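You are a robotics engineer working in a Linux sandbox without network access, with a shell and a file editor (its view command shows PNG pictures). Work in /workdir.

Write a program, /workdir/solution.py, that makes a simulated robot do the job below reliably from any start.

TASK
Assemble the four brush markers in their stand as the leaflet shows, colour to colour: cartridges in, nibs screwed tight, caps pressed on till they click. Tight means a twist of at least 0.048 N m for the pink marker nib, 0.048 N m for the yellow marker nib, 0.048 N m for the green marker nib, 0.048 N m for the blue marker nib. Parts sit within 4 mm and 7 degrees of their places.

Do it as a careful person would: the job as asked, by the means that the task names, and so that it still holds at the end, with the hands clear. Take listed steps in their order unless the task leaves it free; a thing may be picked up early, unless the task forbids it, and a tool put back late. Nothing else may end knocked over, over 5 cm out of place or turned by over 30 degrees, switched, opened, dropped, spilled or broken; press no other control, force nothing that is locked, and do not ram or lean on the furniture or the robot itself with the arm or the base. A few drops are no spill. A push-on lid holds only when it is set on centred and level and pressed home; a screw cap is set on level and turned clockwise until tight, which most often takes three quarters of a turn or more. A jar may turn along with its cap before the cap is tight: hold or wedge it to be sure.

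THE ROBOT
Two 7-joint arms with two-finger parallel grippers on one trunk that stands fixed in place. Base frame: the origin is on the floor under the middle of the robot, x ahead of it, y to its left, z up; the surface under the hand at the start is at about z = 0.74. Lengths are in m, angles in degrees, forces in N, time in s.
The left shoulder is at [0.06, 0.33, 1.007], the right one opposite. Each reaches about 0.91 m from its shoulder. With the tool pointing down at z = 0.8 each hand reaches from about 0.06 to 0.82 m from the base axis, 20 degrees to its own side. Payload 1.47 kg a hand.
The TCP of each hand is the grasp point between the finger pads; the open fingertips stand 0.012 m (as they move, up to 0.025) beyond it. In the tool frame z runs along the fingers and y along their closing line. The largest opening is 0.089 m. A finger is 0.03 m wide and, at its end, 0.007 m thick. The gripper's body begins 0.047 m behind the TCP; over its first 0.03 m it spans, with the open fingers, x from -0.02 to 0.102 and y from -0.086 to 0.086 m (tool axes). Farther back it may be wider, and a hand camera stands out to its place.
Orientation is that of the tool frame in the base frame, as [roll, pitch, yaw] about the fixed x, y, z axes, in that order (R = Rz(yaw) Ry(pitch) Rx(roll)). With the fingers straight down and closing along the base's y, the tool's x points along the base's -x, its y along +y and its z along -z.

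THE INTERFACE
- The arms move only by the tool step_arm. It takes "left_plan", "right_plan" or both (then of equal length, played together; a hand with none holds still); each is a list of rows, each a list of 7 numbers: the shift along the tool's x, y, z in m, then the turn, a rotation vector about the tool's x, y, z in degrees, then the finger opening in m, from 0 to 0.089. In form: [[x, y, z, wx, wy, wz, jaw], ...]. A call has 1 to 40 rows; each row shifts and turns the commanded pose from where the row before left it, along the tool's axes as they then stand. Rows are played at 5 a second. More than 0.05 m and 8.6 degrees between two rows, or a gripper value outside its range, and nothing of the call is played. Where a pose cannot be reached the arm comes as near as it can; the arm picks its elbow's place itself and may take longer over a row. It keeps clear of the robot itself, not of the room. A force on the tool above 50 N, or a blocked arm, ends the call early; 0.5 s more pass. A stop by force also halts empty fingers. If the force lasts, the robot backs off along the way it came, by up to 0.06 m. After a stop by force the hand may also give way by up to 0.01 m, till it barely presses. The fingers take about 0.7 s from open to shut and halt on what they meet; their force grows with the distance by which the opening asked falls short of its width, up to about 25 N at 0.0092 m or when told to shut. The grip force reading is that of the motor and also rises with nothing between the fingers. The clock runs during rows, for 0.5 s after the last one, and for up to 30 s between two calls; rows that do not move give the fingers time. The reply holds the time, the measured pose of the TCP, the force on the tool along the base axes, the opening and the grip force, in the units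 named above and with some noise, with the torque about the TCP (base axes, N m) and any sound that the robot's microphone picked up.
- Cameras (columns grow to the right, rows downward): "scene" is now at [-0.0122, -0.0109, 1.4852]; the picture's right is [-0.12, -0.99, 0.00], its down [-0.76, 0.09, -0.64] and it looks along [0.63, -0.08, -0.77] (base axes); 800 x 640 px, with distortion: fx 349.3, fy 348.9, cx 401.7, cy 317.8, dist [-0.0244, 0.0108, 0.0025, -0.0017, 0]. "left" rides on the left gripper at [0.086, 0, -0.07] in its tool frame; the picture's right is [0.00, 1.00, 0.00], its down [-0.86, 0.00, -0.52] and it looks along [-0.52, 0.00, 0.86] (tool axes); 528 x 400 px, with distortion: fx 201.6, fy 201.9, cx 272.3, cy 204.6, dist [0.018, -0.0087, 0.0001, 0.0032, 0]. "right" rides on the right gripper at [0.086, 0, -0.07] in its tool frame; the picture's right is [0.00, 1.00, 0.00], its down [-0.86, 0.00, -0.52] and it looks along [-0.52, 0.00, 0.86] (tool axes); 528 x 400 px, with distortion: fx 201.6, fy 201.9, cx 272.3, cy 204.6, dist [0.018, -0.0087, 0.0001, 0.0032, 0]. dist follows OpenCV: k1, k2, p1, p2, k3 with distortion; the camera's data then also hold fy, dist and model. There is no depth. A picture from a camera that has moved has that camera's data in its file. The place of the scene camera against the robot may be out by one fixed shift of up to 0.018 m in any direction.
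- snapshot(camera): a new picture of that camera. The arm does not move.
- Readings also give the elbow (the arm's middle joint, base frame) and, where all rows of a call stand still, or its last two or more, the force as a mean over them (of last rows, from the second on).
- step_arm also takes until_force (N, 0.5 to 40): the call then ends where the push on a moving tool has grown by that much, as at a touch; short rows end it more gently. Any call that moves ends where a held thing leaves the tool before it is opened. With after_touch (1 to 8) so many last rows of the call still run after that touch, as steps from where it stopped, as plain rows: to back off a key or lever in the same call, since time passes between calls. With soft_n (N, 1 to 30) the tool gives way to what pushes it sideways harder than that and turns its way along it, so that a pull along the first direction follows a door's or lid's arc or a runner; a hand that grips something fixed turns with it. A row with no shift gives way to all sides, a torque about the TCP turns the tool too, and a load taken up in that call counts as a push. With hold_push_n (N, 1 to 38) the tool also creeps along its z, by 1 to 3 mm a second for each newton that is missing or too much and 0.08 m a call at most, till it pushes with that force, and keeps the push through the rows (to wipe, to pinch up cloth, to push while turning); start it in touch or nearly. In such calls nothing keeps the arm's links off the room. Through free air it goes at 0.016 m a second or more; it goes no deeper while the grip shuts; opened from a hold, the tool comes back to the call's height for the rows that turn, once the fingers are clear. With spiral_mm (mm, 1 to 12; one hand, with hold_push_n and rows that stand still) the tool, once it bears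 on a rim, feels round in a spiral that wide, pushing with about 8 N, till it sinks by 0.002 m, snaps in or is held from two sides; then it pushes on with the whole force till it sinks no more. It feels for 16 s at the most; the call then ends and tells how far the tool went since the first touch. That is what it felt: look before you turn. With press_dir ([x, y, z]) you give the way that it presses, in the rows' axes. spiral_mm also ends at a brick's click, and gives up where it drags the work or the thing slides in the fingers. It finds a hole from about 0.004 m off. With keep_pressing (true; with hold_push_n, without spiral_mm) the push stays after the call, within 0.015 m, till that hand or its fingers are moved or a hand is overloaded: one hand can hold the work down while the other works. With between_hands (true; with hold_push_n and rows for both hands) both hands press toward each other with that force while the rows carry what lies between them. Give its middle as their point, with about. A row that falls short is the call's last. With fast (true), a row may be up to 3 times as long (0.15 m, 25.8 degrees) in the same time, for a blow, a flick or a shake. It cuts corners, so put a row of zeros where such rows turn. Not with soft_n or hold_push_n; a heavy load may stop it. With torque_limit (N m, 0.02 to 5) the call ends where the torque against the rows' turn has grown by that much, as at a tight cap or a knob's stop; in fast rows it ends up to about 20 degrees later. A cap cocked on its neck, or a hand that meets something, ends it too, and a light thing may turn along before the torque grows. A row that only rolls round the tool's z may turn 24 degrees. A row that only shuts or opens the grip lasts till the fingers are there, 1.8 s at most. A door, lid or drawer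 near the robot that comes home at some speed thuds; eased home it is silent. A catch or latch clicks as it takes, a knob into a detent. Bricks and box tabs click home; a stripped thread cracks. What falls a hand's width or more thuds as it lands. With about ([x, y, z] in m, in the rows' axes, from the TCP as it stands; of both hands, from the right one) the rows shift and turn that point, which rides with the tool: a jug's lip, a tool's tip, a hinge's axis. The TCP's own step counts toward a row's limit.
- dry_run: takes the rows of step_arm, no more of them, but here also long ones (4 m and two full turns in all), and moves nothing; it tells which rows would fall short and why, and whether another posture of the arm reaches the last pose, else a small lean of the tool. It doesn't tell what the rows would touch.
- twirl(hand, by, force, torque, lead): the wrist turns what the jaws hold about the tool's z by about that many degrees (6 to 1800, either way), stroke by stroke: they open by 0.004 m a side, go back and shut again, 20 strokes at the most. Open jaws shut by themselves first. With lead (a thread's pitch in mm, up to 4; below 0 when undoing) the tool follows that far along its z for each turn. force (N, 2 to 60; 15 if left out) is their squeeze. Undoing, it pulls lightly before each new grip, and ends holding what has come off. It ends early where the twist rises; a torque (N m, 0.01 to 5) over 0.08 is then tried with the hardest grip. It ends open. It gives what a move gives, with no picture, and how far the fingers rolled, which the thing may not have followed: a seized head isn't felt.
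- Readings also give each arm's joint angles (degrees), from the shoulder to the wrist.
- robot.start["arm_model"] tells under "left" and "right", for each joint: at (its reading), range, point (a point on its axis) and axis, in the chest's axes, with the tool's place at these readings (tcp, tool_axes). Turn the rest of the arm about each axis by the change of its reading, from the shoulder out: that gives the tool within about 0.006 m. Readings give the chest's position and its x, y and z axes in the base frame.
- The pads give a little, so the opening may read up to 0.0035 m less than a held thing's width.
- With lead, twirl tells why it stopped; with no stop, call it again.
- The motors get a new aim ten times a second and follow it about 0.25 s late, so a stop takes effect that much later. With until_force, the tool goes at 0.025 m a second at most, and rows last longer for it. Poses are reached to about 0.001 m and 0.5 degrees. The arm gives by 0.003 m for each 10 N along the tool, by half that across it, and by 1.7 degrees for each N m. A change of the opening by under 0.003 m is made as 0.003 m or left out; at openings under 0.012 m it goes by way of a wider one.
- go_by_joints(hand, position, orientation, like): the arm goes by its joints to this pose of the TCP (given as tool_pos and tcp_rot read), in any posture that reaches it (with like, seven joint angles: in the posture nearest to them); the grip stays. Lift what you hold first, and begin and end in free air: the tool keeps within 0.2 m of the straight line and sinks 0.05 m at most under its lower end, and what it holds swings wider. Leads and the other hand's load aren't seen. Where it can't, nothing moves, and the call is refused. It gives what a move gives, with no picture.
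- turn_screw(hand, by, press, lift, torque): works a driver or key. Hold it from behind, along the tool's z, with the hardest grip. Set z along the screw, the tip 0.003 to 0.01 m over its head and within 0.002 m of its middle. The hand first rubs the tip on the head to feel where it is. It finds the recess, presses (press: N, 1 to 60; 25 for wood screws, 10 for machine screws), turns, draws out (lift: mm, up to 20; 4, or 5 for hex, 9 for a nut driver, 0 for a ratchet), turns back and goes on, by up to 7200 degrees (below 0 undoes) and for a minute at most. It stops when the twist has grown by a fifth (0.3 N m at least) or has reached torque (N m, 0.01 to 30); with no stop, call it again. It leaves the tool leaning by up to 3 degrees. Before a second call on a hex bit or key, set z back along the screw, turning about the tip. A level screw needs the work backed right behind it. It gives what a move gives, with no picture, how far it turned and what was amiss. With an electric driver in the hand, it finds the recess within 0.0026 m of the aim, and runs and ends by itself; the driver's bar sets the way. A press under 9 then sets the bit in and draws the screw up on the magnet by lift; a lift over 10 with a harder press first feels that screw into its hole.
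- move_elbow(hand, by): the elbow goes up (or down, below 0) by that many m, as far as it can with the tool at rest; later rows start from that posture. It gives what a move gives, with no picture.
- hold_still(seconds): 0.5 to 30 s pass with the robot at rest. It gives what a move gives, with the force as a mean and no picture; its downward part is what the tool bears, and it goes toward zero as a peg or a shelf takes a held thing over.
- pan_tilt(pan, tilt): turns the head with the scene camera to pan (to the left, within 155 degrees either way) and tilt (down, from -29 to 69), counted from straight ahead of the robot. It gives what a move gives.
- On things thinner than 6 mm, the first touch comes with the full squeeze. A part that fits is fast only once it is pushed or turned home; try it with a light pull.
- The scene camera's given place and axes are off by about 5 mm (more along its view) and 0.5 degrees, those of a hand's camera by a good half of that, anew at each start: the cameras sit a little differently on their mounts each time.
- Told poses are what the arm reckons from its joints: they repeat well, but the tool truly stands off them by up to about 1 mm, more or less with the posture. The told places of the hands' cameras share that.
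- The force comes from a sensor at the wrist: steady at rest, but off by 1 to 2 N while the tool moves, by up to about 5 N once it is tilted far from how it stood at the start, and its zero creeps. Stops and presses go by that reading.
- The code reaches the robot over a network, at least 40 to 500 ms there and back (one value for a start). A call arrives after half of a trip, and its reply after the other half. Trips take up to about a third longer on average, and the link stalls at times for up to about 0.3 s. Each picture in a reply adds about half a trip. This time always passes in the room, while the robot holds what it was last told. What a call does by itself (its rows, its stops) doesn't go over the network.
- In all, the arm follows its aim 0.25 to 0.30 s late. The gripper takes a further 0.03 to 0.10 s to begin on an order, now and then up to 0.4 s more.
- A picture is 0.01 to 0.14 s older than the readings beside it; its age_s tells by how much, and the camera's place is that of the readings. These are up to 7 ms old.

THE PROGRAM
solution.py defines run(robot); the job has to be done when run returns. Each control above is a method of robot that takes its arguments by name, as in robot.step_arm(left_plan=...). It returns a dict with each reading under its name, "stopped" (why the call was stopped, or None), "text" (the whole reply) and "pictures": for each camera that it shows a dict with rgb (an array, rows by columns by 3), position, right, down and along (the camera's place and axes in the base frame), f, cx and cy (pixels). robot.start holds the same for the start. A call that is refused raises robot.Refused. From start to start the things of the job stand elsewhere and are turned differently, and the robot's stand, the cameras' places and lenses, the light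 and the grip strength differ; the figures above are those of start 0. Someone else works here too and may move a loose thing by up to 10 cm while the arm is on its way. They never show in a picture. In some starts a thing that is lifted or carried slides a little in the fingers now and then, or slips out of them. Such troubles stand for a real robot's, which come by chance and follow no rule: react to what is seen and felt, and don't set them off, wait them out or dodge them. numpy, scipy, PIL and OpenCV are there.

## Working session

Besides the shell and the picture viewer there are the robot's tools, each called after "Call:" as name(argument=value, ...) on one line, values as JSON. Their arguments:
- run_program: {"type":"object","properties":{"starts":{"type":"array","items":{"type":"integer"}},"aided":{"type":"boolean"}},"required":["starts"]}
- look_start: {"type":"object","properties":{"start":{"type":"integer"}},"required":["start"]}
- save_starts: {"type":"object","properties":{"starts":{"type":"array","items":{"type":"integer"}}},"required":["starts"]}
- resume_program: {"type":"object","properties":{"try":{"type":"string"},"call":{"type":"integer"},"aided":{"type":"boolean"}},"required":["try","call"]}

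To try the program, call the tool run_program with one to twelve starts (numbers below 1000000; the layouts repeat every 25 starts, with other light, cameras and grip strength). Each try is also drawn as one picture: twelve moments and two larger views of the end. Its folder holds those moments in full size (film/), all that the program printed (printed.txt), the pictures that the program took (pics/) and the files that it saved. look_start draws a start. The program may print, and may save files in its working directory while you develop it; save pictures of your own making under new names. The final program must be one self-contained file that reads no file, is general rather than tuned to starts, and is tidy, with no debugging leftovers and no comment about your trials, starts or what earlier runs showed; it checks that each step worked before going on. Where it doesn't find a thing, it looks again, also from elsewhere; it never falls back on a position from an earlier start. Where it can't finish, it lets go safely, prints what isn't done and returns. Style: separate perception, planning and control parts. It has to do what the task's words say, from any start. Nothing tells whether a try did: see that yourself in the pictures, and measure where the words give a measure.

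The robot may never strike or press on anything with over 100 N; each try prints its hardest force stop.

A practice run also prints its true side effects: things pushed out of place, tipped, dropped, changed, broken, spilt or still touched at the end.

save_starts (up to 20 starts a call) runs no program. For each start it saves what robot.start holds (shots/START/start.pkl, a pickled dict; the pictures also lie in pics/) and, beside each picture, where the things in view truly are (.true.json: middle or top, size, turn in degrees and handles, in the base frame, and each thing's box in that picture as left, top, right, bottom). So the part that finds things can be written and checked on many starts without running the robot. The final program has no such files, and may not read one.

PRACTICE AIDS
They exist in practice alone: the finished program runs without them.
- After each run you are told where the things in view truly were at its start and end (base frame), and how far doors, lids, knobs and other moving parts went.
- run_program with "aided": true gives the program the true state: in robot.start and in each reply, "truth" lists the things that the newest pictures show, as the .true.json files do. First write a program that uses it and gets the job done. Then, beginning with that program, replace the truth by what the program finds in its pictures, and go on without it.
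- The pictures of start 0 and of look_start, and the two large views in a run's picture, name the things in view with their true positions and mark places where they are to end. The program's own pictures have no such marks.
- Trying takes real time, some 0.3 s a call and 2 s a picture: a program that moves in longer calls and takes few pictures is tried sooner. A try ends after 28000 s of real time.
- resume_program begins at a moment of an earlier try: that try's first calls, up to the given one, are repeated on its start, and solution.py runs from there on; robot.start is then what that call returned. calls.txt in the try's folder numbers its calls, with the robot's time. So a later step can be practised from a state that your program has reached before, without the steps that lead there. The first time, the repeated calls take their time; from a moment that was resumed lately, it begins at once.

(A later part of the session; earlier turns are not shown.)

```bash
cd /workdir/src && sed -n 1,420p 50_job.py
```

```text
# =============================================================================
# The job
# =============================================================================

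TRIES = 10                  # for each step of each marker
FRESH_STARTS = 6            # tries in a row to clear the hands and to take in the table
SNUG = 0.06                 # N m: a little over what the task asks
TIGHT = 0.14                # N m: the nib is at the end of its thread, which bears much more
THREAD_PITCH = 2 * MM
THREAD_TURN = 1070          # from a nib that is set on to one that is tight


class Job:
    def __init__(self, robot):
        self.rig = Rig(robot)
        self.arms = [Arm(self.rig, hand) for hand in HANDS]
        self.world = World()
        self.scene_shift = np.zeros(3)              # what the head's camera is out by
        self.failed_picks = []                      # the poses of the hand at which they failed
        self.misses = collections.Counter()         # failed picks in a row, by kind and colour
        self.turned = dict.fromkeys(COLOURS, 0.0)   # how far each nib has been screwed on
        self.clicked = set()                        # the colours of the caps that were heard to go home

    # --- Getting about

    def other(self, arm):
        return self.arms[1 - self.arms.index(arm)]

    def planner(self, arm):
        other = self.other(arm)
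        return Planner(arm.chain, arm.posture, self.world, other.chain.solids(other.posture, other.width),
                       self.failed_picks, arm.refused)

    def travel(self, arm, reach):
        """Go to the posture above a reach. Where the robot strays from the route, the rest is planned anew."""
        if reach is None:
            raise Setback(f"the {arm.hand} arm cannot get there")
        arm.refused.append(reach.above)
        for _ in range(12):
            route = self.planner(arm).route(reach.above, arm.width, arm.load)
            if route is None:
                break
            if arm.go_along(route):
                arm.refused.pop()
                return
        raise Setback(f"no free way for the {arm.hand} arm")

    def park(self, arm):
        if not arm.parked:
            self.travel(arm, self.planner(arm).park(np.sign(arm.chain.shoulder[1])))
            arm.parked = True

    def arms_for(self, place):
        """The arms, first the one nearer to a place, each with the other one out of its way."""
        for arm in sorted(self.arms, key=lambda arm: np.linalg.norm(place - arm.chain.shoulder) + 0.05 * arm.parked):
            self.park(self.other(arm))
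            yield arm

    # --- Looking

    def take_pictures(self, arm, reach):
        if arm.jaw < JAW_OPEN:
            arm.set_jaw(JAW_OPEN)
        self.travel(arm, reach)
        first = arm.picture()
        arm.move_to(shifted(reach.pose, reach.pose[:3, 1] * BASELINE))
        return [first, arm.picture()]

    def look(self, place, distance, slant, azimuth=None, side=0):
        """Two views of a place by whichever empty hand gets there, from its shoulder's side unless told otherwise."""
        for arm in self.arms_for(place):
            facing = azimuth_of(place - arm.chain.shoulder) if azimuth is None else azimuth
            reach = not arm.load and self.planner(arm).look(place, distance, slant, facing + side)
            if reach:
                return [arm.view(*picture) for picture in self.take_pictures(arm, reach)]
        raise Setback("no hand can look there")

    def calibrate(self, arm):
        """Find how a hand's camera sits and what the light is like, while it looks at the stand."""
        self.park(self.other(arm))
        place = self.world.stand.pose[:3, 3]
        for slant in (5, 20, 35):
            reach = self.planner(arm).look(place, 0.2, slant, azimuth_of(place - arm.chain.shoulder))
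            pictures = self.take_pictures(arm, reach)
            arm.gains = white_balance(pictures[0][0])
            arm.mount = find_camera_mount([picture for picture, _ in pictures], arm.width)
            if arm.mount is not None:
                stand = measure_stand([arm.view(*picture) for picture in pictures], self.world.stand)
                if stand:
                    return stand
        arm.mount = None
        raise Setback(f"the {arm.hand} hand's camera does not show the fingers and the stand")

    def scene_view(self, picture):
        return View(picture, shifted(camera_pose(picture), self.scene_shift), white_balance(picture))

    def survey(self):
        """Take in the whole table with the head's camera, with both arms out of the way."""
        for arm in self.arms:
            self.park(arm)
        for pan, tilt in ((0, 50), (-20, 42), (20, 58)):
            self.rig.call("pan_tilt", pan=pan, tilt=tilt)
            picture = self.rig.picture("scene")
            if note_scene(self.scene_view(picture), self.world):
                break
        else:
            raise Setback("the stand is not in sight")
        new_arms = [arm for arm in self.arms[::-1] if arm.mount is None]
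        if new_arms:
            seen = self.world.stand
            for arm in new_arms:
                self.world.stand = measured = self.calibrate(arm)
            self.scene_shift += (measured.pose - seen.pose)[:3, 3] * [1, 1, 0]
            note_scene(self.scene_view(picture), self.world)
            self.world.stand = measured

    def inspect(self):
        """Look at the stand from the front, and correct what is known of it and of its markers."""
        world, unseen = self.world, list(COLOURS)
        for side in (0, 25, -25):
            views = self.look(world.stand.pose[:3, 3] + UP * 0.055, 0.2, 50, azimuth_of(world.stand.pose[:3, 1]), side)
            world.stand = measure_stand(views, world.stand) or world.stand
            counts = {colour: steps_seen(views, world, colour) for colour in unseen}
            unseen = [colour for colour in unseen if counts[colour] is None]
            for colour, seen in counts.items():
                done = world.progress[colour]
                if seen is not None and seen > done and STEPS[seen - 1] is TIGHTEN:
                    seen -= 1       # tightness has to be felt
                if seen not in (None, min(done, STEPS.index(PRESS_CAP))):
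                    print(f"The {colour} marker looks {seen} steps done, not {done}.")
                    world.progress[colour] = seen
            note_strays(views, world)
            if not unseen:
                return
        print(f"Not made out in the stand: {', '.join(unseen)}.")

    def look_for(self, kind, colour, place, standing, side):
        """The part, seen from close by and from a good side, if it is near the place."""
        for _ in range(3):
            target = place * [1, 1, 0] + UP * (self.world.level_at(place) + (40 * MM if standing else 10 * MM))
            views = self.look(target, *((0.21, 38) if standing else (0.18, 5)), side=side)
            found = note_parts(views, place, self.world)
            part = next((part for part in found if part.kind is kind and part.colour == colour), None)
            if part is None or (np.linalg.norm((part.middle - place)[:2]) < 40 * MM and (standing or part.is_lying)):
                break
            place, standing = part.middle, not part.is_lying
        return part

    def look_round(self):
        """Wide looks from above at the stand and the boards, which also show what the stand hides from the head."""
        world = self.world
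        for thing in (world.stand, *world.boards):
            with contextlib.suppress(Setback):
                for view in self.look(thing.pose[:3, 3] + [0.04, 0, 0], 0.27, 0):
                    world.spots += find_spots(view, world)

    def locate(self, kind, colour):
        """Look for a part where it is likely to be; then look round, and again from other sides."""
        for side in (0, 50, -50):
            visited = []
            while places := [(place, standing) for place, standing in likely_places(self.world, kind, colour)
                             if all(np.linalg.norm((place - other)[:2]) > 40 * MM for other in visited)]:
                visited.append(places[0][0])
                part = self.look_for(kind, colour, *places[0], side)
                if part:
                    return part
            if side == 0:
                self.look_round()
        raise Setback(f"the {colour} {kind.name} was not found")

    # --- Handling parts

    def come_round(self, arm, reach, part, sunk):
        """Bring the open fingers round a part, after a last look at it from just above."""
        arm.set_jaw(reach.jaw)
        self.travel(arm, reach)
        top = part.at(np.array([0, part.kind.length]))[:, 2].max() + part.kind.radius * part.is_lying
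        hover = shifted(reach.pose, UP * min(reach.rise, top + 30 * MM - reach.pose[2, 3]))
        if arm.sink(hover):
            raise Setback(f"the fingers met something above the {part}")
        seen = measure_again(arm.view(*arm.picture()), part, sunk, self.world)
        if seen is None:
            raise Setback(f"the {part} is no longer where it was")
        pose = holding(reach.load, seen, reach.pose[:3, :3] @ crosswise(reach.load))
        if not arm.settle(pose, stops=[hover[2, 3] - pose[2, 3] - 6 * MM, 8 * MM]):
            raise Setback(f"the fingers met something beside the {part}")
        return seen

    def pick(self, arm, reach, part):
        self.failed_picks.append(reach.pose)
        self.misses[part.kind, part.colour] += 1
        part = self.come_round(arm, reach, part, sunk_length(part))
        arm.grip(reach.load.width)
        arm.load = between_pads(replace(part, handle=reach.load.handle), arm.pose)
        del self.world.loose[part.kind, part.colour]
        arm.rise_to(arm.pose[2, 3] + 20 * MM, speed=0.04)
        arm.rise_to(reach.pose[2, 3] + reach.rise)
        self.failed_picks.pop()
        self.misses[part.kind, part.colour] = 0

    def lay_down(self, arm):
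        reach = self.planner(arm).laying(arm.load)
        self.travel(arm, reach)
        arm.sink(shifted(reach.pose, -3 * MM * UP), stops=[20 * MM])
        part = arm.load.placed(arm.pose)
        arm.let_go()
        self.world.note(replace(part, handle=0))
        arm.rise_to(reach.pose[2, 3] + reach.rise)

    def shove(self, part):
        """Push a part out into the open with the shut fingertips; tells whether there was a way to do so."""
        self.misses[part.kind, part.colour] = 0
        for arm in self.arms_for(part.middle):
            reach = self.planner(arm).shoving(part)
            if reach:
                arm.set_jaw(reach.jaw)
                self.travel(arm, reach)
                blocked = (not arm.settle(reach.pose, stops=[45 * MM, 8 * MM])
                           or arm.move_to(shifted(arm.pose, reach.shift), speed=0.025, until_force=TOUCH))
                self.world.note(part.moved((arm.pose - reach.pose)[:3, 3] * [1, 1, 0]))
                arm.rise_to(reach.pose[2, 3] + reach.rise)
                if blocked:
                    self.failed_picks.append(reach.pose)
                    raise Setback(f"the fingers met something while pushing the {part}")
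                return True
        return False

    def make_handy(self, part):
        """Lay or push a part that can't be taken to its place, or lay one that is in its way, somewhere better."""
        points = part.at(np.linspace(0, part.kind.length, 7))[None]
        gaps = {other: clearance(other.solids(), points)[0] for other in self.world.loose.values() if other is not part}
        for moved in [part] + [other for other in sorted(gaps, key=gaps.get) if gaps[other] < 30 * MM]:
            for arm in self.arms_for(moved.middle):
                reach = self.planner(arm).clearing(moved)
                if reach:
                    self.pick(arm, reach, moved)
                    return self.lay_down(arm)
        if not self.shove(part):
            raise Setback(f"there is no way to take the {part}")

    def fetch(self, step, colour):
        """Take the part for a step so that it can be put in its place; gives the arm that has it."""
        for _ in range(4):
            part = self.locate(step.kind, colour)
            if self.misses[step.kind, colour] >= 2 and self.shove(part):
                continue
            for arm in self.arms_for(part.middle):
                reach = self.planner(arm).fetching(part, step)
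                if reach:
                    self.pick(arm, reach, part)
                    return arm
            self.make_handy(part)
        raise Setback(f"there is no way to bring the {colour} {step.kind.name} to its place")

    # --- The steps

    def take_aim(self, arm, step):
        """Carry the load over its place and look at that from both sides; gives the reach and the point to aim at."""
        self.park(self.other(arm))
        reach = self.planner(arm).placing(arm.load, step)
        self.travel(arm, reach)
        above, pictures = shifted(reach.pose, UP * reach.rise), []
        for pose in lookouts(above):
            arm.move_to(pose)
            pictures.append(arm.picture())
        arm.check_load(pictures)
        aim = measure_aim([arm.view(*picture) for picture in pictures], self.world, step, arm.load.colour)
        if aim is None:
            raise Setback(f"the place for the {arm.load} is not as expected")
        return reach, aim

    def put_in(self, arm, step):
        """Lower the load into its place; where it stops on a rim, feel round for the opening."""
        reach, aim = self.take_aim(arm, step)
        clicks = self.rig.clicks

        def pose_at(height, offset=0.0):
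            foot = aim * [1, 1, 0] + UP * (HOLE_FLOOR + height) + offset
            return holding(arm.load, replace(arm.load, foot=foot, axis=UP), reach.pose[:3, 1])

        def foot_height():
            return arm.load.placed(arm.pose).foot[2] - HOLE_FLOOR

        arm.move_to(pose_at(step.end + reach.rise))
        arm.sink(pose_at(step.mouth + 8 * MM))
        deepest = step.end - (0.0 if step is SET_CARTRIDGE else 9 * MM)
        stops = sorted({step.mouth + 2 * MM, step.narrows + 5 * MM, step.narrows + 2 * MM}, reverse=True)
        for offset in search_offsets(reach.pose, step.play):
            touched = arm.sink(pose_at(deepest, offset), [height - deepest for height in stops], force=4.0)
            if step is SET_CAP and self.rig.clicks > clicks:
                return reach
            if not touched and step is not SET_CARTRIDGE:
                raise Setback(f"the {arm.load} meets nothing at its place")
            if foot_height() < step.inside:
                return reach
            stops = [foot_height() + 2.5 * MM, foot_height() + 1.5 * MM]
            arm.move_to(pose_at(stops[0], offset))
        raise Setback(f"the {arm.load} does not go in")

    def add_part(self, step, colour):
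        arm = self.fetch(step, colour)
        clicks = self.rig.clicks
        try:
            reach = self.put_in(arm, step)
        except Setback as setback:
            if not arm.load or isinstance(setback, Slide):
                raise
            print(f"Looking again, as {setback}.")
            arm.rise_clear()
            self.survey()
            self.inspect()
            reach = self.put_in(arm, step)
        arm.load = None
        if step is SET_NIB:
            self.turned[colour] = 0.0
        elif step is SET_CAP:
            self.press(arm, colour, clicks, (10, 14))
        arm.let_go()
        arm.rise_to(reach.pose[2, 3] + reach.rise)

    def press(self, arm, colour, clicks, forces):
        """Press a cap down, harder each time, until there are more clicks than there were."""
        self.clicked.discard(colour)
        for force in forces:
            arm.move_to(shifted(arm.pose, -12 * MM * UP), speed=0.005, until_force=force)
            if self.rig.clicks > clicks:
                self.clicked.add(colour)
                break

    def press_home(self, colour):
        """Press a cap that has not clicked yet from above, with the shut fingertips."""
        marker = self.world.marker(colour)
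        for arm in () if colour in self.clicked else self.arms_for(marker.foot):
            reach = self.planner(arm).pressing(marker)
            if reach:
                arm.set_jaw(reach.jaw)
                self.travel(arm, reach)
                clicks = self.rig.clicks
                if arm.sink(shifted(reach.pose, -6 * MM * UP), stops=[18 * MM]):
                    self.press(arm, colour, clicks, (12, 22, 32))
                arm.rise_to(reach.pose[2, 3] + reach.rise)
                break
        if colour not in self.clicked:
            raise Setback(f"the {colour} cap does not click")

    def tighten(self, colour):
        """One hand holds the barrel while the other screws the nib on, stroke by stroke."""
        marker = self.world.marker(colour)
        nib = Part(NIB, colour, marker.at(SET_NIB.end), UP)
        turner = min(self.arms, key=lambda arm: np.linalg.norm(nib.foot - arm.chain.shoulder))
        holder = self.other(turner)
        self.park(turner)
        hold = self.planner(holder).steadying(marker)
        if hold is None:
            raise Setback(f"there is no way to hold the {marker}")
        self.come_round(holder, hold, marker, HOLE_DEPTH)
        holder.grip(marker.width)
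        reach = self.planner(turner).screwing(nib)
        if reach is None:
            raise Setback(f"there is no way to turn the {nib}")
        self.screw(turner, reach, nib)
        turner.rise_to(reach.pose[2, 3] + reach.rise)
        holder.let_go()
        self.park(turner)
        holder.rise_to(hold.pose[2, 3] + hold.rise)

    def screw(self, arm, reach, nib):
        def arc(first, last, per_row):
            """Poses round the nib that follow it down as far as it has been screwed."""
            angles = np.linspace(first, last, int(np.ceil(abs(last - first) / per_row)) + 1)[1:]
            sunk = min(self.turned[nib.colour], THREAD_TURN) / 360 * THREAD_PITCH
            return np.array([shifted(turned_about(pose, nib.foot, angle), -UP * sunk) for angle in angles])

        def angle_now():
            return (azimuth_of(arm.pose[:3, 1]) - azimuth_of(pose[:3, 1]) + 180) % 360 - 180

        stroke, pictures = reach.stroke, []
        pose = shifted(reach.pose, UP * reach.rise)
        arm.set_jaw(reach.jaw)
        self.travel(arm, reach)
        for first, last in ((0, -stroke), (-stroke, stroke)):
            arm.follow(arc(first, last, 20), fast=True)
            pictures.append(arm.picture())
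        nib = measure_nib([arm.view(*picture) for picture in pictures], nib)
        if nib is None:
            raise Setback("the nib is not on its barrel")
        pose = holding(reach.load, nib, pose[:3, 1])
        if arm.sink(arc(0, stroke, stroke)[-1], stops=[30 * MM, 8 * MM]):
            raise Setback(f"the fingers met something beside the {nib}")
        for _ in range(int(1.8 * THREAD_TURN / (2 * stroke)) + 1):
            slack = arm.twist(nib.foot)
            arm.set_jaw(0.0)
            if abs(arm.width - nib.width) > 3 * MM:
                raise Setback(f"the fingers do not hold the {nib}")
            poses = arc(stroke, -stroke, 8 if self.turned[nib.colour] + 2 * stroke < 0.9 * THREAD_TURN else 5)
            lead = np.linspace(0, 2 * stroke / 360 * THREAD_PITCH, len(poses))
            tight = (arm.follow(shifted(poses, -np.outer(lead, UP)), chained=True, torque_limit=SNUG)
                     and self.turn_home(arm, nib, slack, room=angle_now() + stroke))
            self.turned[nib.colour] += stroke - angle_now()
            twist = arm.twist(nib.foot)
            arm.set_jaw(reach.jaw)
            if tight and twist - arm.twist(nib.foot) > SNUG:
                return
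            arm.follow(arc(angle_now(), stroke + 0.1, 20), chained=True, fast=True)
        raise Setback(f"the {nib} does not get tight")

    @staticmethod
    def turn_home(arm, nib, slack, room):
        """Turn on in small steps, within so many degrees, while the nib drags; tells whether it came to its end."""
        twists = []
        for _ in range(int(room / 2)):
            arm.follow([turned_about(arm.pose, nib.foot, -2)])
            twists.append(arm.twist(nib.foot) - slack)
            if twists[-1] > TIGHT or (len(twists) >= 14 and min(twists[-12:]) > SNUG):
                return True
            if len(twists) >= 4 and max(twists[-2:]) < SNUG / 2:
                break
        return False

    # --- The whole
```

```bash
cd /workdir/src && sed -n 420,500p 50_job.py; cat 40_control.py
```

```text
    # --- The whole

    def withdraw(self, extra_height=0.0):
        """Get both hands up and empty: a part that one of them carries is laid down."""
        for arm in sorted(self.arms, key=lambda arm: -arm.pose[2, 3]):
            if arm.jaw == 0 and not arm.load:
                arm.let_go()
            arm.rise_clear(extra_height)
            if not arm.load:
                self.park(arm)
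        for arm in self.arms:
            if arm.load:
                self.lay_down(arm)

    def next_task(self, failures):
        """The earliest step that is still to do, or None. After two failures the other markers come first."""
        tasks = [(STEPS[done], colour) for colour, done in self.world.progress.items() if done < len(STEPS)]
        tasks = [task for task in tasks if failures[task] < TRIES]
        return min(tasks, key=lambda task: (STEPS.index(task[0]), failures[task] // 2), default=None)

    def work(self, step, colour):
        if step is TIGHTEN:
            self.tighten(colour)
        elif step is PRESS_CAP:
            self.press_home(colour)
        else:
            self.add_part(step, colour)

    def do(self):
        failures, unsure, mishaps = collections.Counter(), True, 0
        while mishaps < FRESH_STARTS and (task := self.next_task(failures)):
            step, colour = task
            try:
                if unsure:
                    mishaps += 1
                    self.withdraw(0.02 * (mishaps - 1))
                    self.survey()
                    if any(failures.values()):
                        self.inspect()
                    unsure, mishaps = False, 0
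                    continue
                failures[task] += 1
                self.work(step, colour)
                self.world.progress[colour] += 1
                following = self.next_task(failures)
                if not following or following[0] is not step:
                    self.inspect()
            except Setback as setback:
                print(f"Setback at '{step.name}', {colour}: {setback}.")
                unsure = True

    def clear_away(self, arm):
        """Park an arm. A load that could not be laid on a free patch is set down right under the hand."""
        if arm.load:
            arm.sink(shifted(arm.pose, UP * (TABLE_Z - arm.load.placed(arm.pose).lowest)))
            arm.let_go()
            arm.rise_clear()
        self.park(arm)

    def wind_up(self):
        """Leave the hands empty and clear, and tell what is not done."""
        for move in (self.withdraw, *(functools.partial(self.clear_away, arm) for arm in self.arms)):
            try:
                move()
            except Setback as setback:
                print(f"While clearing the hands: {setback}.")
        left = [f"{colour}: {step.name}" for colour, done in self.world.progress.items() for step in STEPS[done:]]
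        print("Not done: " + "; ".join(left) if left else "All four markers are assembled.")


def run(robot):
    job = Job(robot)
    try:
        job.do()
    finally:
        job.wind_up()
# =============================================================================
# Control
# =============================================================================

TOUCH = 3.0                 # newtons that count as having met something
CLEAR_HEIGHT = 0.915        # a little above a finished marker in the stand
STRAY = 12                  # degrees by which a joint may be off its route
SIDE_STIFFNESS = 6700.0     # newtons per metre by which the arm gives across the tool


class Rig:
    """The robot with its latest readings."""

    def __init__(self, robot):
        self.robot, self.readings = robot, robot.start
        self.clicks = 0     # how many the microphone has picked up

    def call(self, control, **arguments):
        try:
            self.readings = getattr(self.robot, control)(**arguments)
        except self.robot.Refused as refusal:
            raise Setback(f"{control} was refused: {refusal}") from refusal
        sounds = self.readings["text"].partition("heard")[2]
        self.clicks += "snap" in sounds or "click" in sounds
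        return self.readings

    def picture(self, camera):
        return self.robot.snapshot(camera=camera)["pictures"][camera]


class Arm:
    """Moves of one arm and its hand, and the pictures of its camera."""

    def __init__(self, rig, hand):
        self.rig, self.hand = rig, hand
        self.chain = Chain(rig.robot.start, hand)
        self.jaw = JAW_OPEN
        self.sent = None    # the pose to which rows last sent the hand
        self.load = None    # the loose part in the fingers, in the tool frame
        self.parked = False
        self.refused = []   # postures to which the arm did not get
        self.mount = self.gains = None

    def reading(self, name):
        return np.array(self.rig.readings[f"{self.hand}_{name}"])

    @property
    def pose(self):
        axes = Rotation.from_euler("xyz", self.reading("tcp_rot"), degrees=True).as_matrix()
        return make_pose(self.reading("tool_pos"), axes)

    @property
    def posture(self):
        return self.reading("joint angles")

    @property
    def width(self):
        return float(self.reading("width"))

    def twist(self, point):
        """The torque on the hand about the upright line through a point."""
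        return (self.reading("ft_torque") + np.cross(self.pose[:3, 3] - point, self.reading("ft_force")))[2]

    # --- Moves

    def checked(self, reply, may_stop):
        """Whether a move was stopped. A lost load, or a stop that wasn't asked for, is a setback."""
        if self.load and self.width < self.load.width / 2:
            lost, self.load = self.load, None
            raise Setback(f"the {lost} slipped out of the fingers")
        if reply["stopped"] and not may_stop:
            raise Setback(f"the {self.hand} arm was stopped: {reply['stopped']}")
        return bool(reply["stopped"])

    def follow(self, poses, rest=0, chained=False, **options):
        """Go through poses, one a row, and rest for some rows; tells whether a limit in the options ended it.

        The way counts from where the hand is, which makes up for what the last move fell short by. A chained
        way counts from where the hand was sent, so that it does not strain ever harder at something fixed.
        """
        steps = np.linalg.inv([self.sent if chained else self.pose, *poses][:-1]) @ poses if len(poses) else []
        rows = [[*step[:3, 3], *Rotation.from_matrix(step[:3, :3]).as_rotvec(degrees=True)] for step in steps]
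        plan = [[float(x) for x in (*row, self.jaw)] for row in rows + [[0] * 6] * rest]
        for first in range(0, len(plan), 40):
            reply = self.rig.call("step_arm", **{f"{self.hand}_plan": plan[first:first + 40]}, **options)
            if self.checked(reply, "until_force" in options or "torque_limit" in options):
                self.sent = self.pose
                return True
        self.sent = poses[-1] if len(poses) else self.sent
        return False

    def move_to(self, pose, speed=0.15, **options):
        """Go straight to a pose; tells whether a limit in the options ended the move."""
        now = self.pose
        shift = pose[:3, 3] - now[:3, 3]
        rotation = Rotation.from_matrix(pose[:3, :3] @ now[:3, :3].T).as_rotvec(degrees=True)
        count = int(max(np.linalg.norm(shift) / (speed / 5), np.linalg.norm(rotation) / 7)) + 1
        shares = np.arange(1, count + 1)[:, None] / count
        return self.follow(make_pose(now[:3, 3] + shares * shift, turn(shares * rotation) @ now[:3, :3]), **options)

    def rest(self):
        self.follow([], rest=2)

    def set_jaw(self, jaw):
        self.jaw = jaw
        self.follow([], rest=1)

    def rise_to(self, height, speed=0.12):
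        pose = self.pose
        if pose[2, 3] < height:
            self.move_to(shifted(pose, UP * (height - pose[2, 3])), speed)

    def rise_clear(self, extra=0.0):
        """Go straight up until the hand and its load are above all that may stand on the table."""
        pose = self.pose
        lowest = transform(pose, hand_points(round(self.width, 3), False))[:, 2].min()
        if self.load:
            lowest = min(lowest, self.load.placed(pose).lowest)
        self.rise_to(pose[2, 3] + CLEAR_HEIGHT + extra - lowest)

    def sink(self, pose, stops=(), force=TOUCH):
        """Come down to a pose, halting at some heights above it to get back on line; tells whether it met something."""
        for height in (*stops, 0.0):
            goal, free = shifted(pose, UP * height), self.reading("ft_force")[2]
            if goal[2, 3] < self.pose[2, 3] + MM and self.move_to(goal, speed=0.025, until_force=force):
                stopped_at = self.pose[2, 3]
                if (self.move_to(goal, speed=0.01, until_force=force) or self.pose[2, 3] > stopped_at
                        or self.reading("ft_force")[2] - free > force / 2):
                    return True
        if np.linalg.norm(self.pose[:3, 3] - pose[:3, 3]) > 4 * MM:
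            raise Setback(f"the {self.hand} arm does not reach its aim")
        return False

    def settle(self, pose, stops):
        """Come down to a pose that is close to the ground, and back off from a touch; tells whether it got there."""
        touched = self.sink(pose, stops)
        arrived = self.pose[2, 3] - pose[2, 3] < 2 * MM
        if touched:
            self.rise_to(self.pose[2, 3] + MM)
        return arrived or not touched

    def go_along(self, route):
        """Go through postures, unless the robot strays from one on the way; tells whether it came to the end."""
        self.parked = False
        for posture in route[:-1]:
            self.go_by_joints(posture)
            if np.abs(self.posture - posture).max() > STRAY:
                return False
        self.go_by_joints(route[-1])
        return True

    def go_by_joints(self, goal, splits=2):
        """One leg of a route, or two halves of it where the robot will not do it at once.

        Asked for a posture with the wrist under the tool, the robot swings into another one; such a leg goes by rows.
        """
        tools, points, _ = self.chain.forward(np.linspace(self.posture, goal, 11)[1:])
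        if points[-1, 4, 2] < tools[-1, 2, 3] - 15 * MM:
            self.follow(tools, fast=True)
            return
        angles = Rotation.from_matrix(tools[-1, :3, :3]).as_euler("xyz", degrees=True)
        try:
            reply = self.rig.call("go_by_joints", hand=self.hand, position=tools[-1, :3, 3].tolist(),
                                  orientation=angles.tolist(), like=goal.tolist())
        except Setback:
            if not splits:
                raise
            self.go_by_joints((self.posture + goal) / 2, splits - 1)
            self.go_by_joints(goal, splits - 1)
        else:
            self.checked(reply, may_stop=False)

    # --- The fingers

    def grip(self, width):
        """Shut the fingers on something round, and give way to it if they came down off its middle."""
        self.rest()
        free = self.reading("ft_force")
        self.set_jaw(0.0)
        for _ in range(3):
            self.rest()
            closing = self.pose[:3, 1]
            push = (self.reading("ft_force") - free) @ closing
            if abs(push) < 1.5:
                break
            self.move_to(shifted(self.pose, closing * np.clip(push / SIDE_STIFFNESS, -2 * MM, 2 * MM)))
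        if abs(self.width - width) > 4 * MM:
            raise Setback(f"the fingers shut to {self.width / MM:.0f} mm on a part of {width / MM:.0f} mm")

    def let_go(self):
        self.load = None
        self.set_jaw(min(JAW_OPEN, self.width + RELEASE_GAP))

    # --- The camera

    def picture(self):
        """A picture taken at rest, with the pose of the tool."""
        self.rest()
        return self.rig.picture(self.hand), self.pose

    def view(self, picture, tool):
        """A picture's view of the room, without the hand and its load."""
        view = hand_view(picture, tool, self.mount, self.gains, self.width)
        if self.load:
            view.clear[part_mask(view, self.load.placed(tool), 3)] = 0
        return view

    def check_load(self, pictures):
        """Make sure that the load still lies in the fingers as it was taken."""
        slid = measure_slide([View(picture, self.mount, self.gains) for picture, _ in pictures], self.load)
        if slid:
            self.load = slid
            raise Slide(f"the {slid} has slid in the fingers")
```

```bash
cd /workdir/src && sed -n 1,430p 20_perception.py
```

```text
# =============================================================================
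# Perception
# =============================================================================

TABLE_CHROMA = np.array([-0.15, 0.0, -0.11])    # log of red, green and blue over green, in white light


def camera_pose(picture):
    return make_pose(picture["position"], frame(picture["along"], picture["right"]))


class View:
    """A white-balanced picture with the pose of its camera."""

    def __init__(self, picture, pose, gains=1.0):
        self.pose, self.origin = pose, pose[:3, 3]
        self.rgb = picture["rgb"].astype(np.float32) * np.float32(gains)
        self.focus = np.array([picture["f"], picture.get("fy", picture["f"])])
        self.middle = np.array([picture["cx"], picture["cy"]]) - 0.5
        self.distortion = np.array(picture.get("dist", np.zeros(5)), float)
        self.clear = np.ones(self.rgb.shape[:2], np.uint8)    # zero where the robot's own hand is in the way
        self.fixed = collections.defaultdict(lambda: np.zeros_like(self.clear))    # where a colour is no loose part's
        self.maps = {}

    def project(self, points):
        local = (points - self.origin) @ self.pose[:3, :3]
        depth = np.maximum(local[..., 2], 0.01)
        x, y = np.clip(local[..., 0] / depth, -2, 2), np.clip(local[..., 1] / depth, -2, 2)
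        k1, k2, p1, p2, k3 = self.distortion
        r2 = x * x + y * y
        radial = 1 + r2 * (k1 + np.minimum(r2, 3) * (k2 + r2 * k3))
        bent = np.stack([x * radial + 2 * p1 * x * y + p2 * (r2 + 2 * x * x),
                         y * radial + 2 * p2 * x * y + p1 * (r2 + 2 * y * y)], axis=-1)
        return bent * self.focus + self.middle

    def on_plane(self, pixels, height):
        """Where the rays through the pixels meet a level plane."""
        straight = (np.reshape(pixels, (-1, 1, 2)) - self.middle) / self.focus
        straight = cv2.undistortPoints(straight, np.eye(3), self.distortion).reshape(-1, 2)
        rays = np.column_stack([straight, np.ones(len(straight))]) @ self.pose[:3, :3].T
        return self.origin + rays * ((height - self.origin[2]) / np.minimum(rays[:, 2:], -1e-3))

    def chroma(self):
        """Log of red over green and of blue over green, which shade does not change."""
        logs = np.log(cv2.GaussianBlur(self.rgb, (0, 0), 0.6) + 5)
        return logs[..., 0] - logs[..., 1], logs[..., 2] - logs[..., 1]

    def redness(self):
        return cv2.GaussianBlur(self.chroma[0], (0, 0), 0.8)


def sample(image, pixels):
    """Bilinear values of an image at pixels of any shape; zero outside it."""
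    return ndimage.map_coordinates(image, [pixels[..., 1], pixels[..., 0]], order=1, output=np.float32)


def white_balance(picture):
    """Gains that give the table top, the greenest large surface in view, its own colour."""
    small = cv2.resize(picture["rgb"], None, fx=0.25, fy=0.25, interpolation=cv2.INTER_AREA).reshape(-1, 3)
    small = small[(small.min(axis=1) > 35) & (small.max(axis=1) < 240)]
    logs = np.log(small.astype(float))
    logs -= logs[:, 1:2]
    greenness = -logs[:, 0] - 0.3 * logs[:, 2]
    low, high = np.percentile(greenness, [88, 97])
    return np.exp(TABLE_CHROMA - np.median(logs[(greenness >= low) & (greenness <= high)], axis=0))


# --- Fitting the outline of a rigid body to edges ----------------------------

def circle(radius, height=0.0, count=32):
    return heading(np.arange(count) * 360 / count) * radius + UP * height


def outline(view, pieces, spacing=1.5):
    """Points round the silhouette of convex pieces, each given by its corners, with outward image normals."""
    hulls = []
    for corners in pieces:
        pixels = view.project(corners)
        order = cv2.convexHull(pixels.astype(np.float32), returnPoints=False).ravel()
        sides = np.roll(pixels[order], -1, axis=0) - pixels[order]
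        lengths = np.linalg.norm(sides, axis=1) + 1e-9
        hulls.append((corners[order], pixels[order], sides[:, ::-1] * [1, -1] / lengths[:, None], lengths))
    all_points, all_normals = [], []
    for hull in hulls:
        corners, _, normals, lengths = hull
        ends = np.cumsum(lengths)
        steps = np.arange(spacing / 2, ends[-1], max(spacing, ends[-1] / 400))
        side = np.searchsorted(ends, steps)
        back = ((ends[side] - steps) / lengths[side])[:, None]
        points = corners[side] * back + np.roll(corners, -1, axis=0)[side] * (1 - back)
        beyond = view.project(points) + normals[side]
        outer = np.ones(len(points), bool)
        for other in hulls:
            if other is not hull:
                outer &= (beyond @ other[2].T - dot(other[1], other[2])).max(axis=1) > 0.3
        all_points.append(points[outer])
        all_normals.append(normals[side][outer])
    return np.vstack(all_points), np.vstack(all_normals)


def find_edges(image, pixels, normals, reach):
    """Offset along each normal at which the image falls most steeply, and by how much per pixel."""
    offsets = np.arange(-reach - 1, reach + 1.01, 0.5)
    profiles = sample(image, pixels[:, None] + offsets[:, None] * normals[:, None])
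    falls = ndimage.convolve1d(profiles[:, :-2] - profiles[:, 2:], [0.25, 0.5, 0.25], axis=1, mode="nearest")
    offsets = offsets[1:-1]
    best = 1 + np.argmax((falls * np.exp(-0.5 * (offsets / (1.3 * reach)) ** 2))[:, 1:-1], axis=1)
    before, peak, after = (falls[np.arange(len(best)), best + k] for k in (-1, 0, 1))
    between = 0.5 * (after - before) / np.maximum(2 * peak - before - after, 1e-6)
    return offsets[best] + 0.5 * np.clip(between, -1, 1), np.where(np.abs(between) <= 1, peak, 0)


@dataclass(eq=False)
class Fit:
    pose: np.ndarray
    found: int      # points of the outline at which an edge lies
    expected: int   # points of the outline that are in view

    @property
    def support(self):
        return self.found / max(self.expected, 1)


def fit_outline(views, body, pose, spread, reaches=(5, 3, 2, 2)):
    """Move a body from a guessed pose until its outline lies on edges in the views.

    The spread says how far the guess may be out: three shifts in mm and three turns, in the body's axes.
    Blur makes all edges seem a little too far in or out; that is fitted along with the pose.
    """
    scale = np.array([MM] * 3 + [np.radians(1)] * 3)
    stiffness = 1 / np.array([*spread, 0.3]) ** 2
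    moved = np.zeros(7)
    for reach in reaches:
        slopes, offsets, expected = [], [], 0
        for view in views:
            points, normals = outline(view, [transform(pose, piece) for piece in body.pieces])
            local = (points - pose[:3, 3]) @ pose[:3, :3]
            pixels = view.project(points)
            seen = body.shows(view, local, pixels, normals) & (sample(view.clear, pixels) > 0.99)
            points, normals, local, pixels = points[seen], normals[seen], local[seen], pixels[seen]
            offset, fall = find_edges(body.image(view), pixels, normals, reach)
            real = body.is_edge(view, pixels + offset[:, None] * normals, normals, fall)
            nudged = view.project(points[:, None] + 1e-4 * pose[:3, :3].T)
            push = dot(nudged - pixels[:, None], normals[:, None]) / 1e-4
            slope = np.column_stack([np.hstack([push, np.cross(local, push)]) * scale, np.ones(len(push))])
            slopes.append(slope[real])
            offsets.append(offset[real])
            expected += len(points)
        slopes, offsets = np.vstack(slopes), np.concatenate(offsets) - moved[6]
        step = np.zeros(7)
        for tolerance in (reach, reach / 2, reach / 3, reach / 4):
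            weights = 1 / (1 + ((offsets - slopes @ step) / tolerance) ** 2) ** 2
            step = np.linalg.solve(slopes.T @ (slopes * weights[:, None]) + np.diag(stiffness),
                                   slopes.T @ (offsets * weights) - stiffness * moved)
        pose = pose @ make_pose(step[:3] * MM, turn(step[3:6]))
        moved += step
    return Fit(pose, int(np.sum(np.abs(offsets - slopes @ step) < 0.9)), expected)


class Body:
    """What fit_outline needs: convex pieces, and a mix of red, green and blue that is high on them."""
    pieces, mix, least_fall = (), (0, 0, 0), 5

    def image(self, view):
        if self.mix not in view.maps:
            view.maps[self.mix] = view.rgb @ np.float32(self.mix)
        return view.maps[self.mix]

    def shows(self, view, points, pixels, normals):
        return np.ones(len(points), bool)

    def is_edge(self, view, pixels, normals, falls):
        return falls > self.least_fall


class Holes(Body):
    """The stand's holes, at the lower rim of their chamfer."""
    mix, least_fall = (-1, 0, 0.4), 8

    def __init__(self, middles):
        self.pieces = [circle(HOLE_RADIUS, -1.5 * MM) + middle for middle in middles]


class OnTable(Body):
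    """A pale or wooden thing, which is redder than the table round it."""
    least_fall = 0.012

    def __init__(self, corners):
        self.pieces = [corners]

    def image(self, view):
        return view.redness

    def is_edge(self, view, pixels, normals, falls):
        return (falls > self.least_fall) & (sample(surface(view, "table"), pixels + 3 * normals) > 0.5)


class Fingers(Body):
    """The open fingers in the frame of the hand's camera as it should sit."""
    mix, least_fall = (-0.33, -0.34, -0.33), 10

    def __init__(self, width):
        self.corner = np.array([0, width / 2, fingertip(width)])
        layers = [((15.1, -14.1), (0.0, 1.0), (-0.3, -39)), ((16.1, -14.1), (2.0, 6.7), (-1.7, -39))]
        self.pieces = [transform(np.linalg.inv(CAMERA_POSE),
                                 (self.corner + np.array(list(itertools.product(*layer))) * MM) * [1, side, 1])
                       for layer in layers for side in (-1, 1)]

    def shows(self, view, points, pixels, normals):
        points = transform(CAMERA_POSE, points)
        points[:, 1] = np.abs(points[:, 1])
        x, y, z = (points - self.corner).T / MM
        pad_without_corners = (y < 0.01) & (z > -30) & ((np.abs(x) < 11) | (z < -5))
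        return pad_without_corners | ((y > 2.6) & (z > -17))


def find_camera_mount(pictures, width):
    """The true pose of a hand's camera in the tool frame, from where it sees the fingers; or None."""
    views, fingers = [View(picture, CAMERA_POSE) for picture in pictures], Fingers(width)
    rough = fit_outline(views, fingers, CAMERA_POSE, [8, 8, 8, 0.01, 0.01, 0.01], (16, 10, 5, 3))
    fit = fit_outline(views, fingers, rough.pose, [3, 3, 3, 0.3, 0.3, 0.3], (3, 2, 2))
    return CAMERA_POSE @ np.linalg.inv(fit.pose) @ CAMERA_POSE if fit.support > 0.6 else None


def hull_mask(view, pieces, margin):
    """The pixels that convex pieces cover, with a margin in pixels."""
    mask = np.zeros(view.clear.shape, np.uint8)
    for corners in pieces:
        cv2.fillConvexPoly(mask, cv2.convexHull(np.int32(view.project(corners) * 8)), 1, shift=3)
    return cv2.dilate(mask, cv2.getStructuringElement(cv2.MORPH_ELLIPSE, (2 * margin + 1,) * 2)) > 0


def hand_view(picture, tool, mount, gains, width):
    """A view of a hand's camera, with the hand itself masked out."""
    view = View(picture, tool @ mount, gains)
    hide_hand(view, tool, width)
    return view


def hide_hand(view, tool, width):
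    boxes = [box for pair in finger_boxes(width) for box in pair] + [PALM]
    view.clear[hull_mask(view, [box.placed(tool).skin(1.0) for box in boxes], 2)] = 0


# --- Parts -------------------------------------------------------------------

# For each colour: a mix that is high on it and about nought on the room, and the
# limits a * red chroma + b * blue chroma > c within which a pixel counts as of that colour.
PAINTS = {
    "pink": ((0.35, -1.0, 0.65), [(1, 0, 0.22), (-0.3, 1, 0.0)]),
    "yellow": ((0.25, 0.55, -1.1), [(0, -1, 0.47), (-1.6, -1, 0.3), (1, 0, -0.15)]),
    "green": ((-0.9, 0.9, -0.1), [(-1, 0, 0.29), (0.3, -1, 0.1)]),
    "blue": ((-0.4, -0.6, 1.0), [(0, 1, 0.18), (-1, 0, -0.06)]),
}
LYING_LEVELS = np.array([0, 10, 20, 38]) * MM
STANDING_LEVELS = np.array([0, 4, 9, 20, 38]) * MM
SOCKET_DEPTH = 16.2 * MM


def paint(view, colour):
    """For each pixel, from 0 to 1, how surely it is of the colour."""
    if colour not in view.maps:
        red, blue = view.chroma
        margin = np.minimum.reduce([a * red + b * blue - c for a, b, c in PAINTS[colour][1]])
        view.maps[colour] = np.clip(0.5 + margin / 0.12, 0, 1).astype(np.float32)
    return view.maps[colour]


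def blobs(mask, least_area):
    """The pixels (column, row) of each connected patch."""
    _, labels, stats, _ = cv2.connectedComponentsWithStats(np.uint8(mask))
    return [np.argwhere(labels[y:y + h, x:x + w] == k)[:, ::-1] + (x, y)
            for k, (x, y, w, h, area) in enumerate(stats) if k and area >= least_area]


class PartBody(Body):
    """A part, with its middle as the origin and its axis as z. So much of its foot may be sunk out of sight."""

    def __init__(self, kind, colour, sunk=0.0):
        self.kind, self.colour, self.sunk, self.mix = kind, colour, sunk, PAINTS[colour][0]
        self.pieces = [np.vstack([circle(r0, max(s0, sunk)), circle(r1, s1)]) - UP * kind.length / 2
                       for s0, s1, r0, r1 in kind.sections]

    def is_painted(self, stations):
        return self.kind.is_coloured(stations, 0.7 * MM) & (stations > self.sunk + MM if self.sunk else True)

    def shows(self, view, points, pixels, normals):
        stands_out = sample(view.fixed[self.colour], pixels + 2 * normals) == 0
        return self.is_painted(points[:, 2] + self.kind.length / 2) & stands_out

    def is_edge(self, view, pixels, normals, falls):
        inside, outside = (sample(paint(view, self.colour), pixels + k * normals) for k in (-1.3, 2.5))
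        return (falls > 4) & (inside > 0.3) & (outside < 0.6)

    def agreement(self, views, middles, axes):
        """For many poses: the share of points inside that have the colour, and that of points just outside."""
        kind = self.kind
        stations = np.linspace(self.sunk + 2 * MM, kind.length - 3 * MM, 11)
        stations = stations[self.is_painted(stations)]
        radii = kind.radius_at(stations)[:, None]
        centres = middles[:, None] + (stations - kind.length / 2)[:, None] * axes[:, None]
        sums = np.zeros((2, 2, len(middles)))
        for view in views:
            sight = unit(middles - view.origin)
            across = unit(np.cross(axes, sight) + 1e-9)
            along = np.cross(sight, across)
            end_on = np.abs(dot(axes, sight))[:, None]
            inner = [centres + k * radii * across[:, None] for k in (-0.65, 0, 0.65)]
            outer = [centres + k * (radii + 3 * MM) * across[:, None] for k in (-1, 1)]
            for end, sign in ((0, -1), (kind.length, 1)):
                face = middles + (end - kind.length / 2) * axes
                beyond = face + sign * along * (kind.radius_at(end) * end_on + 3 * MM)
                outer += [beyond[:, None]] * 3
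            for row, points in enumerate((inner, outer)):
                pixels = np.rint(view.project(np.hstack(points))).astype(int)
                columns, rows = np.moveaxis(np.clip(pixels, 0, np.array(view.clear.shape[::-1]) - 1), -1, 0)
                in_picture = (pixels[..., 0] == columns) & (pixels[..., 1] == rows)
                seen = (view.clear > view.fixed[self.colour])[rows, columns] & in_picture
                sums[row] += (paint(view, self.colour)[rows, columns] * seen).sum(axis=1), seen.sum(axis=1)
        least_seen = 1.6 * len(stations) * min(len(views), 2)
        return sums[0, 0] / np.maximum(sums[0, 1], least_seen), sums[1, 0] / np.maximum(sums[1, 1], 1)


def slices_of(part, sunk=0.0):
    """The part cut at its band, with its two end faces: the corners and the first and last station of each slice."""
    kind, pose = part.kind, make_pose(part.foot, frame(part.axis, part.axis[[1, 2, 0]] * [1, -1, 1] + 1e-3))
    cuts = np.unique(np.clip([*kind.sections[:, :2].ravel(), *kind.bands.ravel()], sunk, None))
    for low, high in zip([cuts[0], *cuts], [*cuts, cuts[-1]]):
        corners = np.vstack([circle(kind.radius_at(low + 1e-6), low), circle(kind.radius_at(high - 1e-6), high)])
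        yield transform(pose, corners), low, high


def part_mask(view, part, margin):
    return hull_mask(view, [corners for corners, _, _ in slices_of(part)], margin)


@dataclass(eq=False)
class Sighting:
    part: Part
    gain: float         # the pixels that it explains, less those that it calls for in vain
    quality: float      # up to 1: the share of it that has its colour, less that of its surroundings
    seen: float         # the share of it that is in view


def drawing(view, part, slices):
    """The part as a view would show it: the corner of a window, and in it where the part is, where it has
    its colour, and how surely that shows; seen at a grazing angle the plastic mirrors the room instead."""
    level, hulls = (view.origin - part.foot) @ part.axis, []
    for corners, low, high in sorted(slices, key=lambda piece: -abs((piece[1] + piece[2]) / 2 - level)):
        coloured = float(part.kind.is_coloured((low + high) / 2))
        facing = np.linalg.norm(np.cross(unit(view.origin - part.at(low)), part.axis)) if high > low else 1.0
        sure = coloured * np.clip((facing - 0.35) / 0.4, 0.15, 1)
        hulls.append((view.project(corners), (255, 255 * coloured, 255 * sure)))
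    every = np.vstack([pixels for pixels, _ in hulls])
    corner, size = np.floor(every.min(axis=0)) - 5, np.int32(np.ptp(every, axis=0)) + 12
    canvas = np.zeros((3 * size[1], 3 * size[0], 3), np.uint8)
    for pixels, values in hulls:
        cv2.fillConvexPoly(canvas, cv2.convexHull(np.int32((pixels - corner) * 24 + 8)), values, shift=3)
    return corner, np.moveaxis(cv2.resize(canvas, tuple(size), interpolation=cv2.INTER_AREA) / 255, -1, 0)


def compare(views, part, sunk=0.0):
    """Draw the part as each view would show it, and compare that with the pictures."""
    slices, sums = list(slices_of(part, sunk)), np.zeros(9)
    for view in views:
        corner, (covered, coloured, sure) = drawing(view, part, slices)
        window = np.float32([[1, 0, -corner[0]], [0, 1, -corner[1]]])
        images = (paint(view, part.colour), view.clear, view.fixed[part.colour], view.chroma[0])
        own, seen, fixed, red = (cv2.warpAffine(image, window, covered.shape[::-1], flags=cv2.INTER_NEAREST)
                                 for image in images)
        gap = cv2.distanceTransform(np.uint8(covered < 0.5), cv2.DIST_L2, 3)
        around = seen * (gap > 2) * (gap < 4.5)
        core = cv2.distanceTransform(np.uint8(coloured > 0.5), cv2.DIST_L2, 3) > 1.5
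        lacking = sure * seen * (1 - own) * (1 - fixed)
        copper_ring = (part.kind is CAP) * (covered - coloured) * seen * (1 - own) * np.clip((red - 0.05) / 0.1, 0, 1)
        sums += [x.sum() for x in (coloured, coloured * seen, sure * seen, coloured * seen * own, copper_ring,
                                   lacking, lacking * core, around, around * own)]
    area, shown, due, agreed, copper_ring, lacking, lacking_inside, around, spilt = sums
    quality = agreed / max(agreed + 1.5 * lacking_inside, 0.45 * due, 1) - spilt / max(around, 1)
    return Sighting(part, agreed + copper_ring - lacking, quality, shown / max(area, 1))


def measure_part(views, guess, spread, sunk=0.0, reaches=(5, 3, 2, 2)):
    """Refine a part's pose. The spread's z is along the part and, for one that lies, its x is upward."""
    axes = frame(guess.axis, UP + np.array([1e-3, 0, 0]))
    fit = fit_outline(views, PartBody(guess.kind, guess.colour, sunk), make_pose(guess.middle, axes), spread, reaches)
    middle, axis = fit.pose[:3, 3], fit.pose[:3, 2]
    return compare(views, replace(guess, foot=middle - axis * guess.kind.length / 2, axis=axis), sunk)


def sunk_length(part):
    """How much of a part's foot may be hidden in a socket."""
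    socketed = part.kind in (BARREL, CARTRIDGE) and part.axis[2] > 0.9 and part.foot[2] < SOCKET_BOARD_TOP - 5 * MM
    return SOCKET_DEPTH if socketed else 0.0


def guesses(views, view, pixels, kind, colour):
    """The poses, lying or standing, that best explain a patch of pixels in a view."""
    pixels = pixels[np.linspace(0, len(pixels) - 1, min(len(pixels), 70)).astype(int)].astype(float)

    def best_poses(directions, heights, count):
        middles = np.vstack([view.on_plane(pixels, TABLE_Z + height) for height in heights])
        middles, axes = np.repeat(middles, len(directions), axis=0), np.tile(directions, (len(middles), 1))
        feet = middles - axes * kind.length / 2
        body = PartBody(kind, colour, sunk_length(Part(kind, colour, feet[0], axes[0])))
        inside, outside = body.agreement(views, middles, axes)
        score = inside - 0.7 * outside
        for _ in range(count):
            best = np.argmax(score)
            if score[best] > 0.4:
                yield Part(kind, colour, feet[best], axes[best])
            score[(axes @ axes[best] > 0.7) & (np.linalg.norm(middles - middles[best], axis=1) < 20 * MM)] = 0

    yield from best_poses(heading(np.arange(0, 360, 15)), LYING_LEVELS + kind.radius, 2)
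    for axis in (UP,) if kind is CARTRIDGE else (UP, -UP):
        standing = [part for level in STANDING_LEVELS for part in best_poses(axis[None], [level + kind.length / 2], 1)]
        yield from sorted(standing, key=lambda part: -compare(views, part, sunk_length(part)).gain)[:2]


def overlap(a, b):
    """Whether two parts would have to share the same space."""
    points = a.at(np.linspace(0.15, 0.85, 7) * a.kind.length)
    return min(solid.distance(points).min() for solid in b.solids()) < 0


def settle_guess(views, guess):
    """The best sighting near a guess.
```

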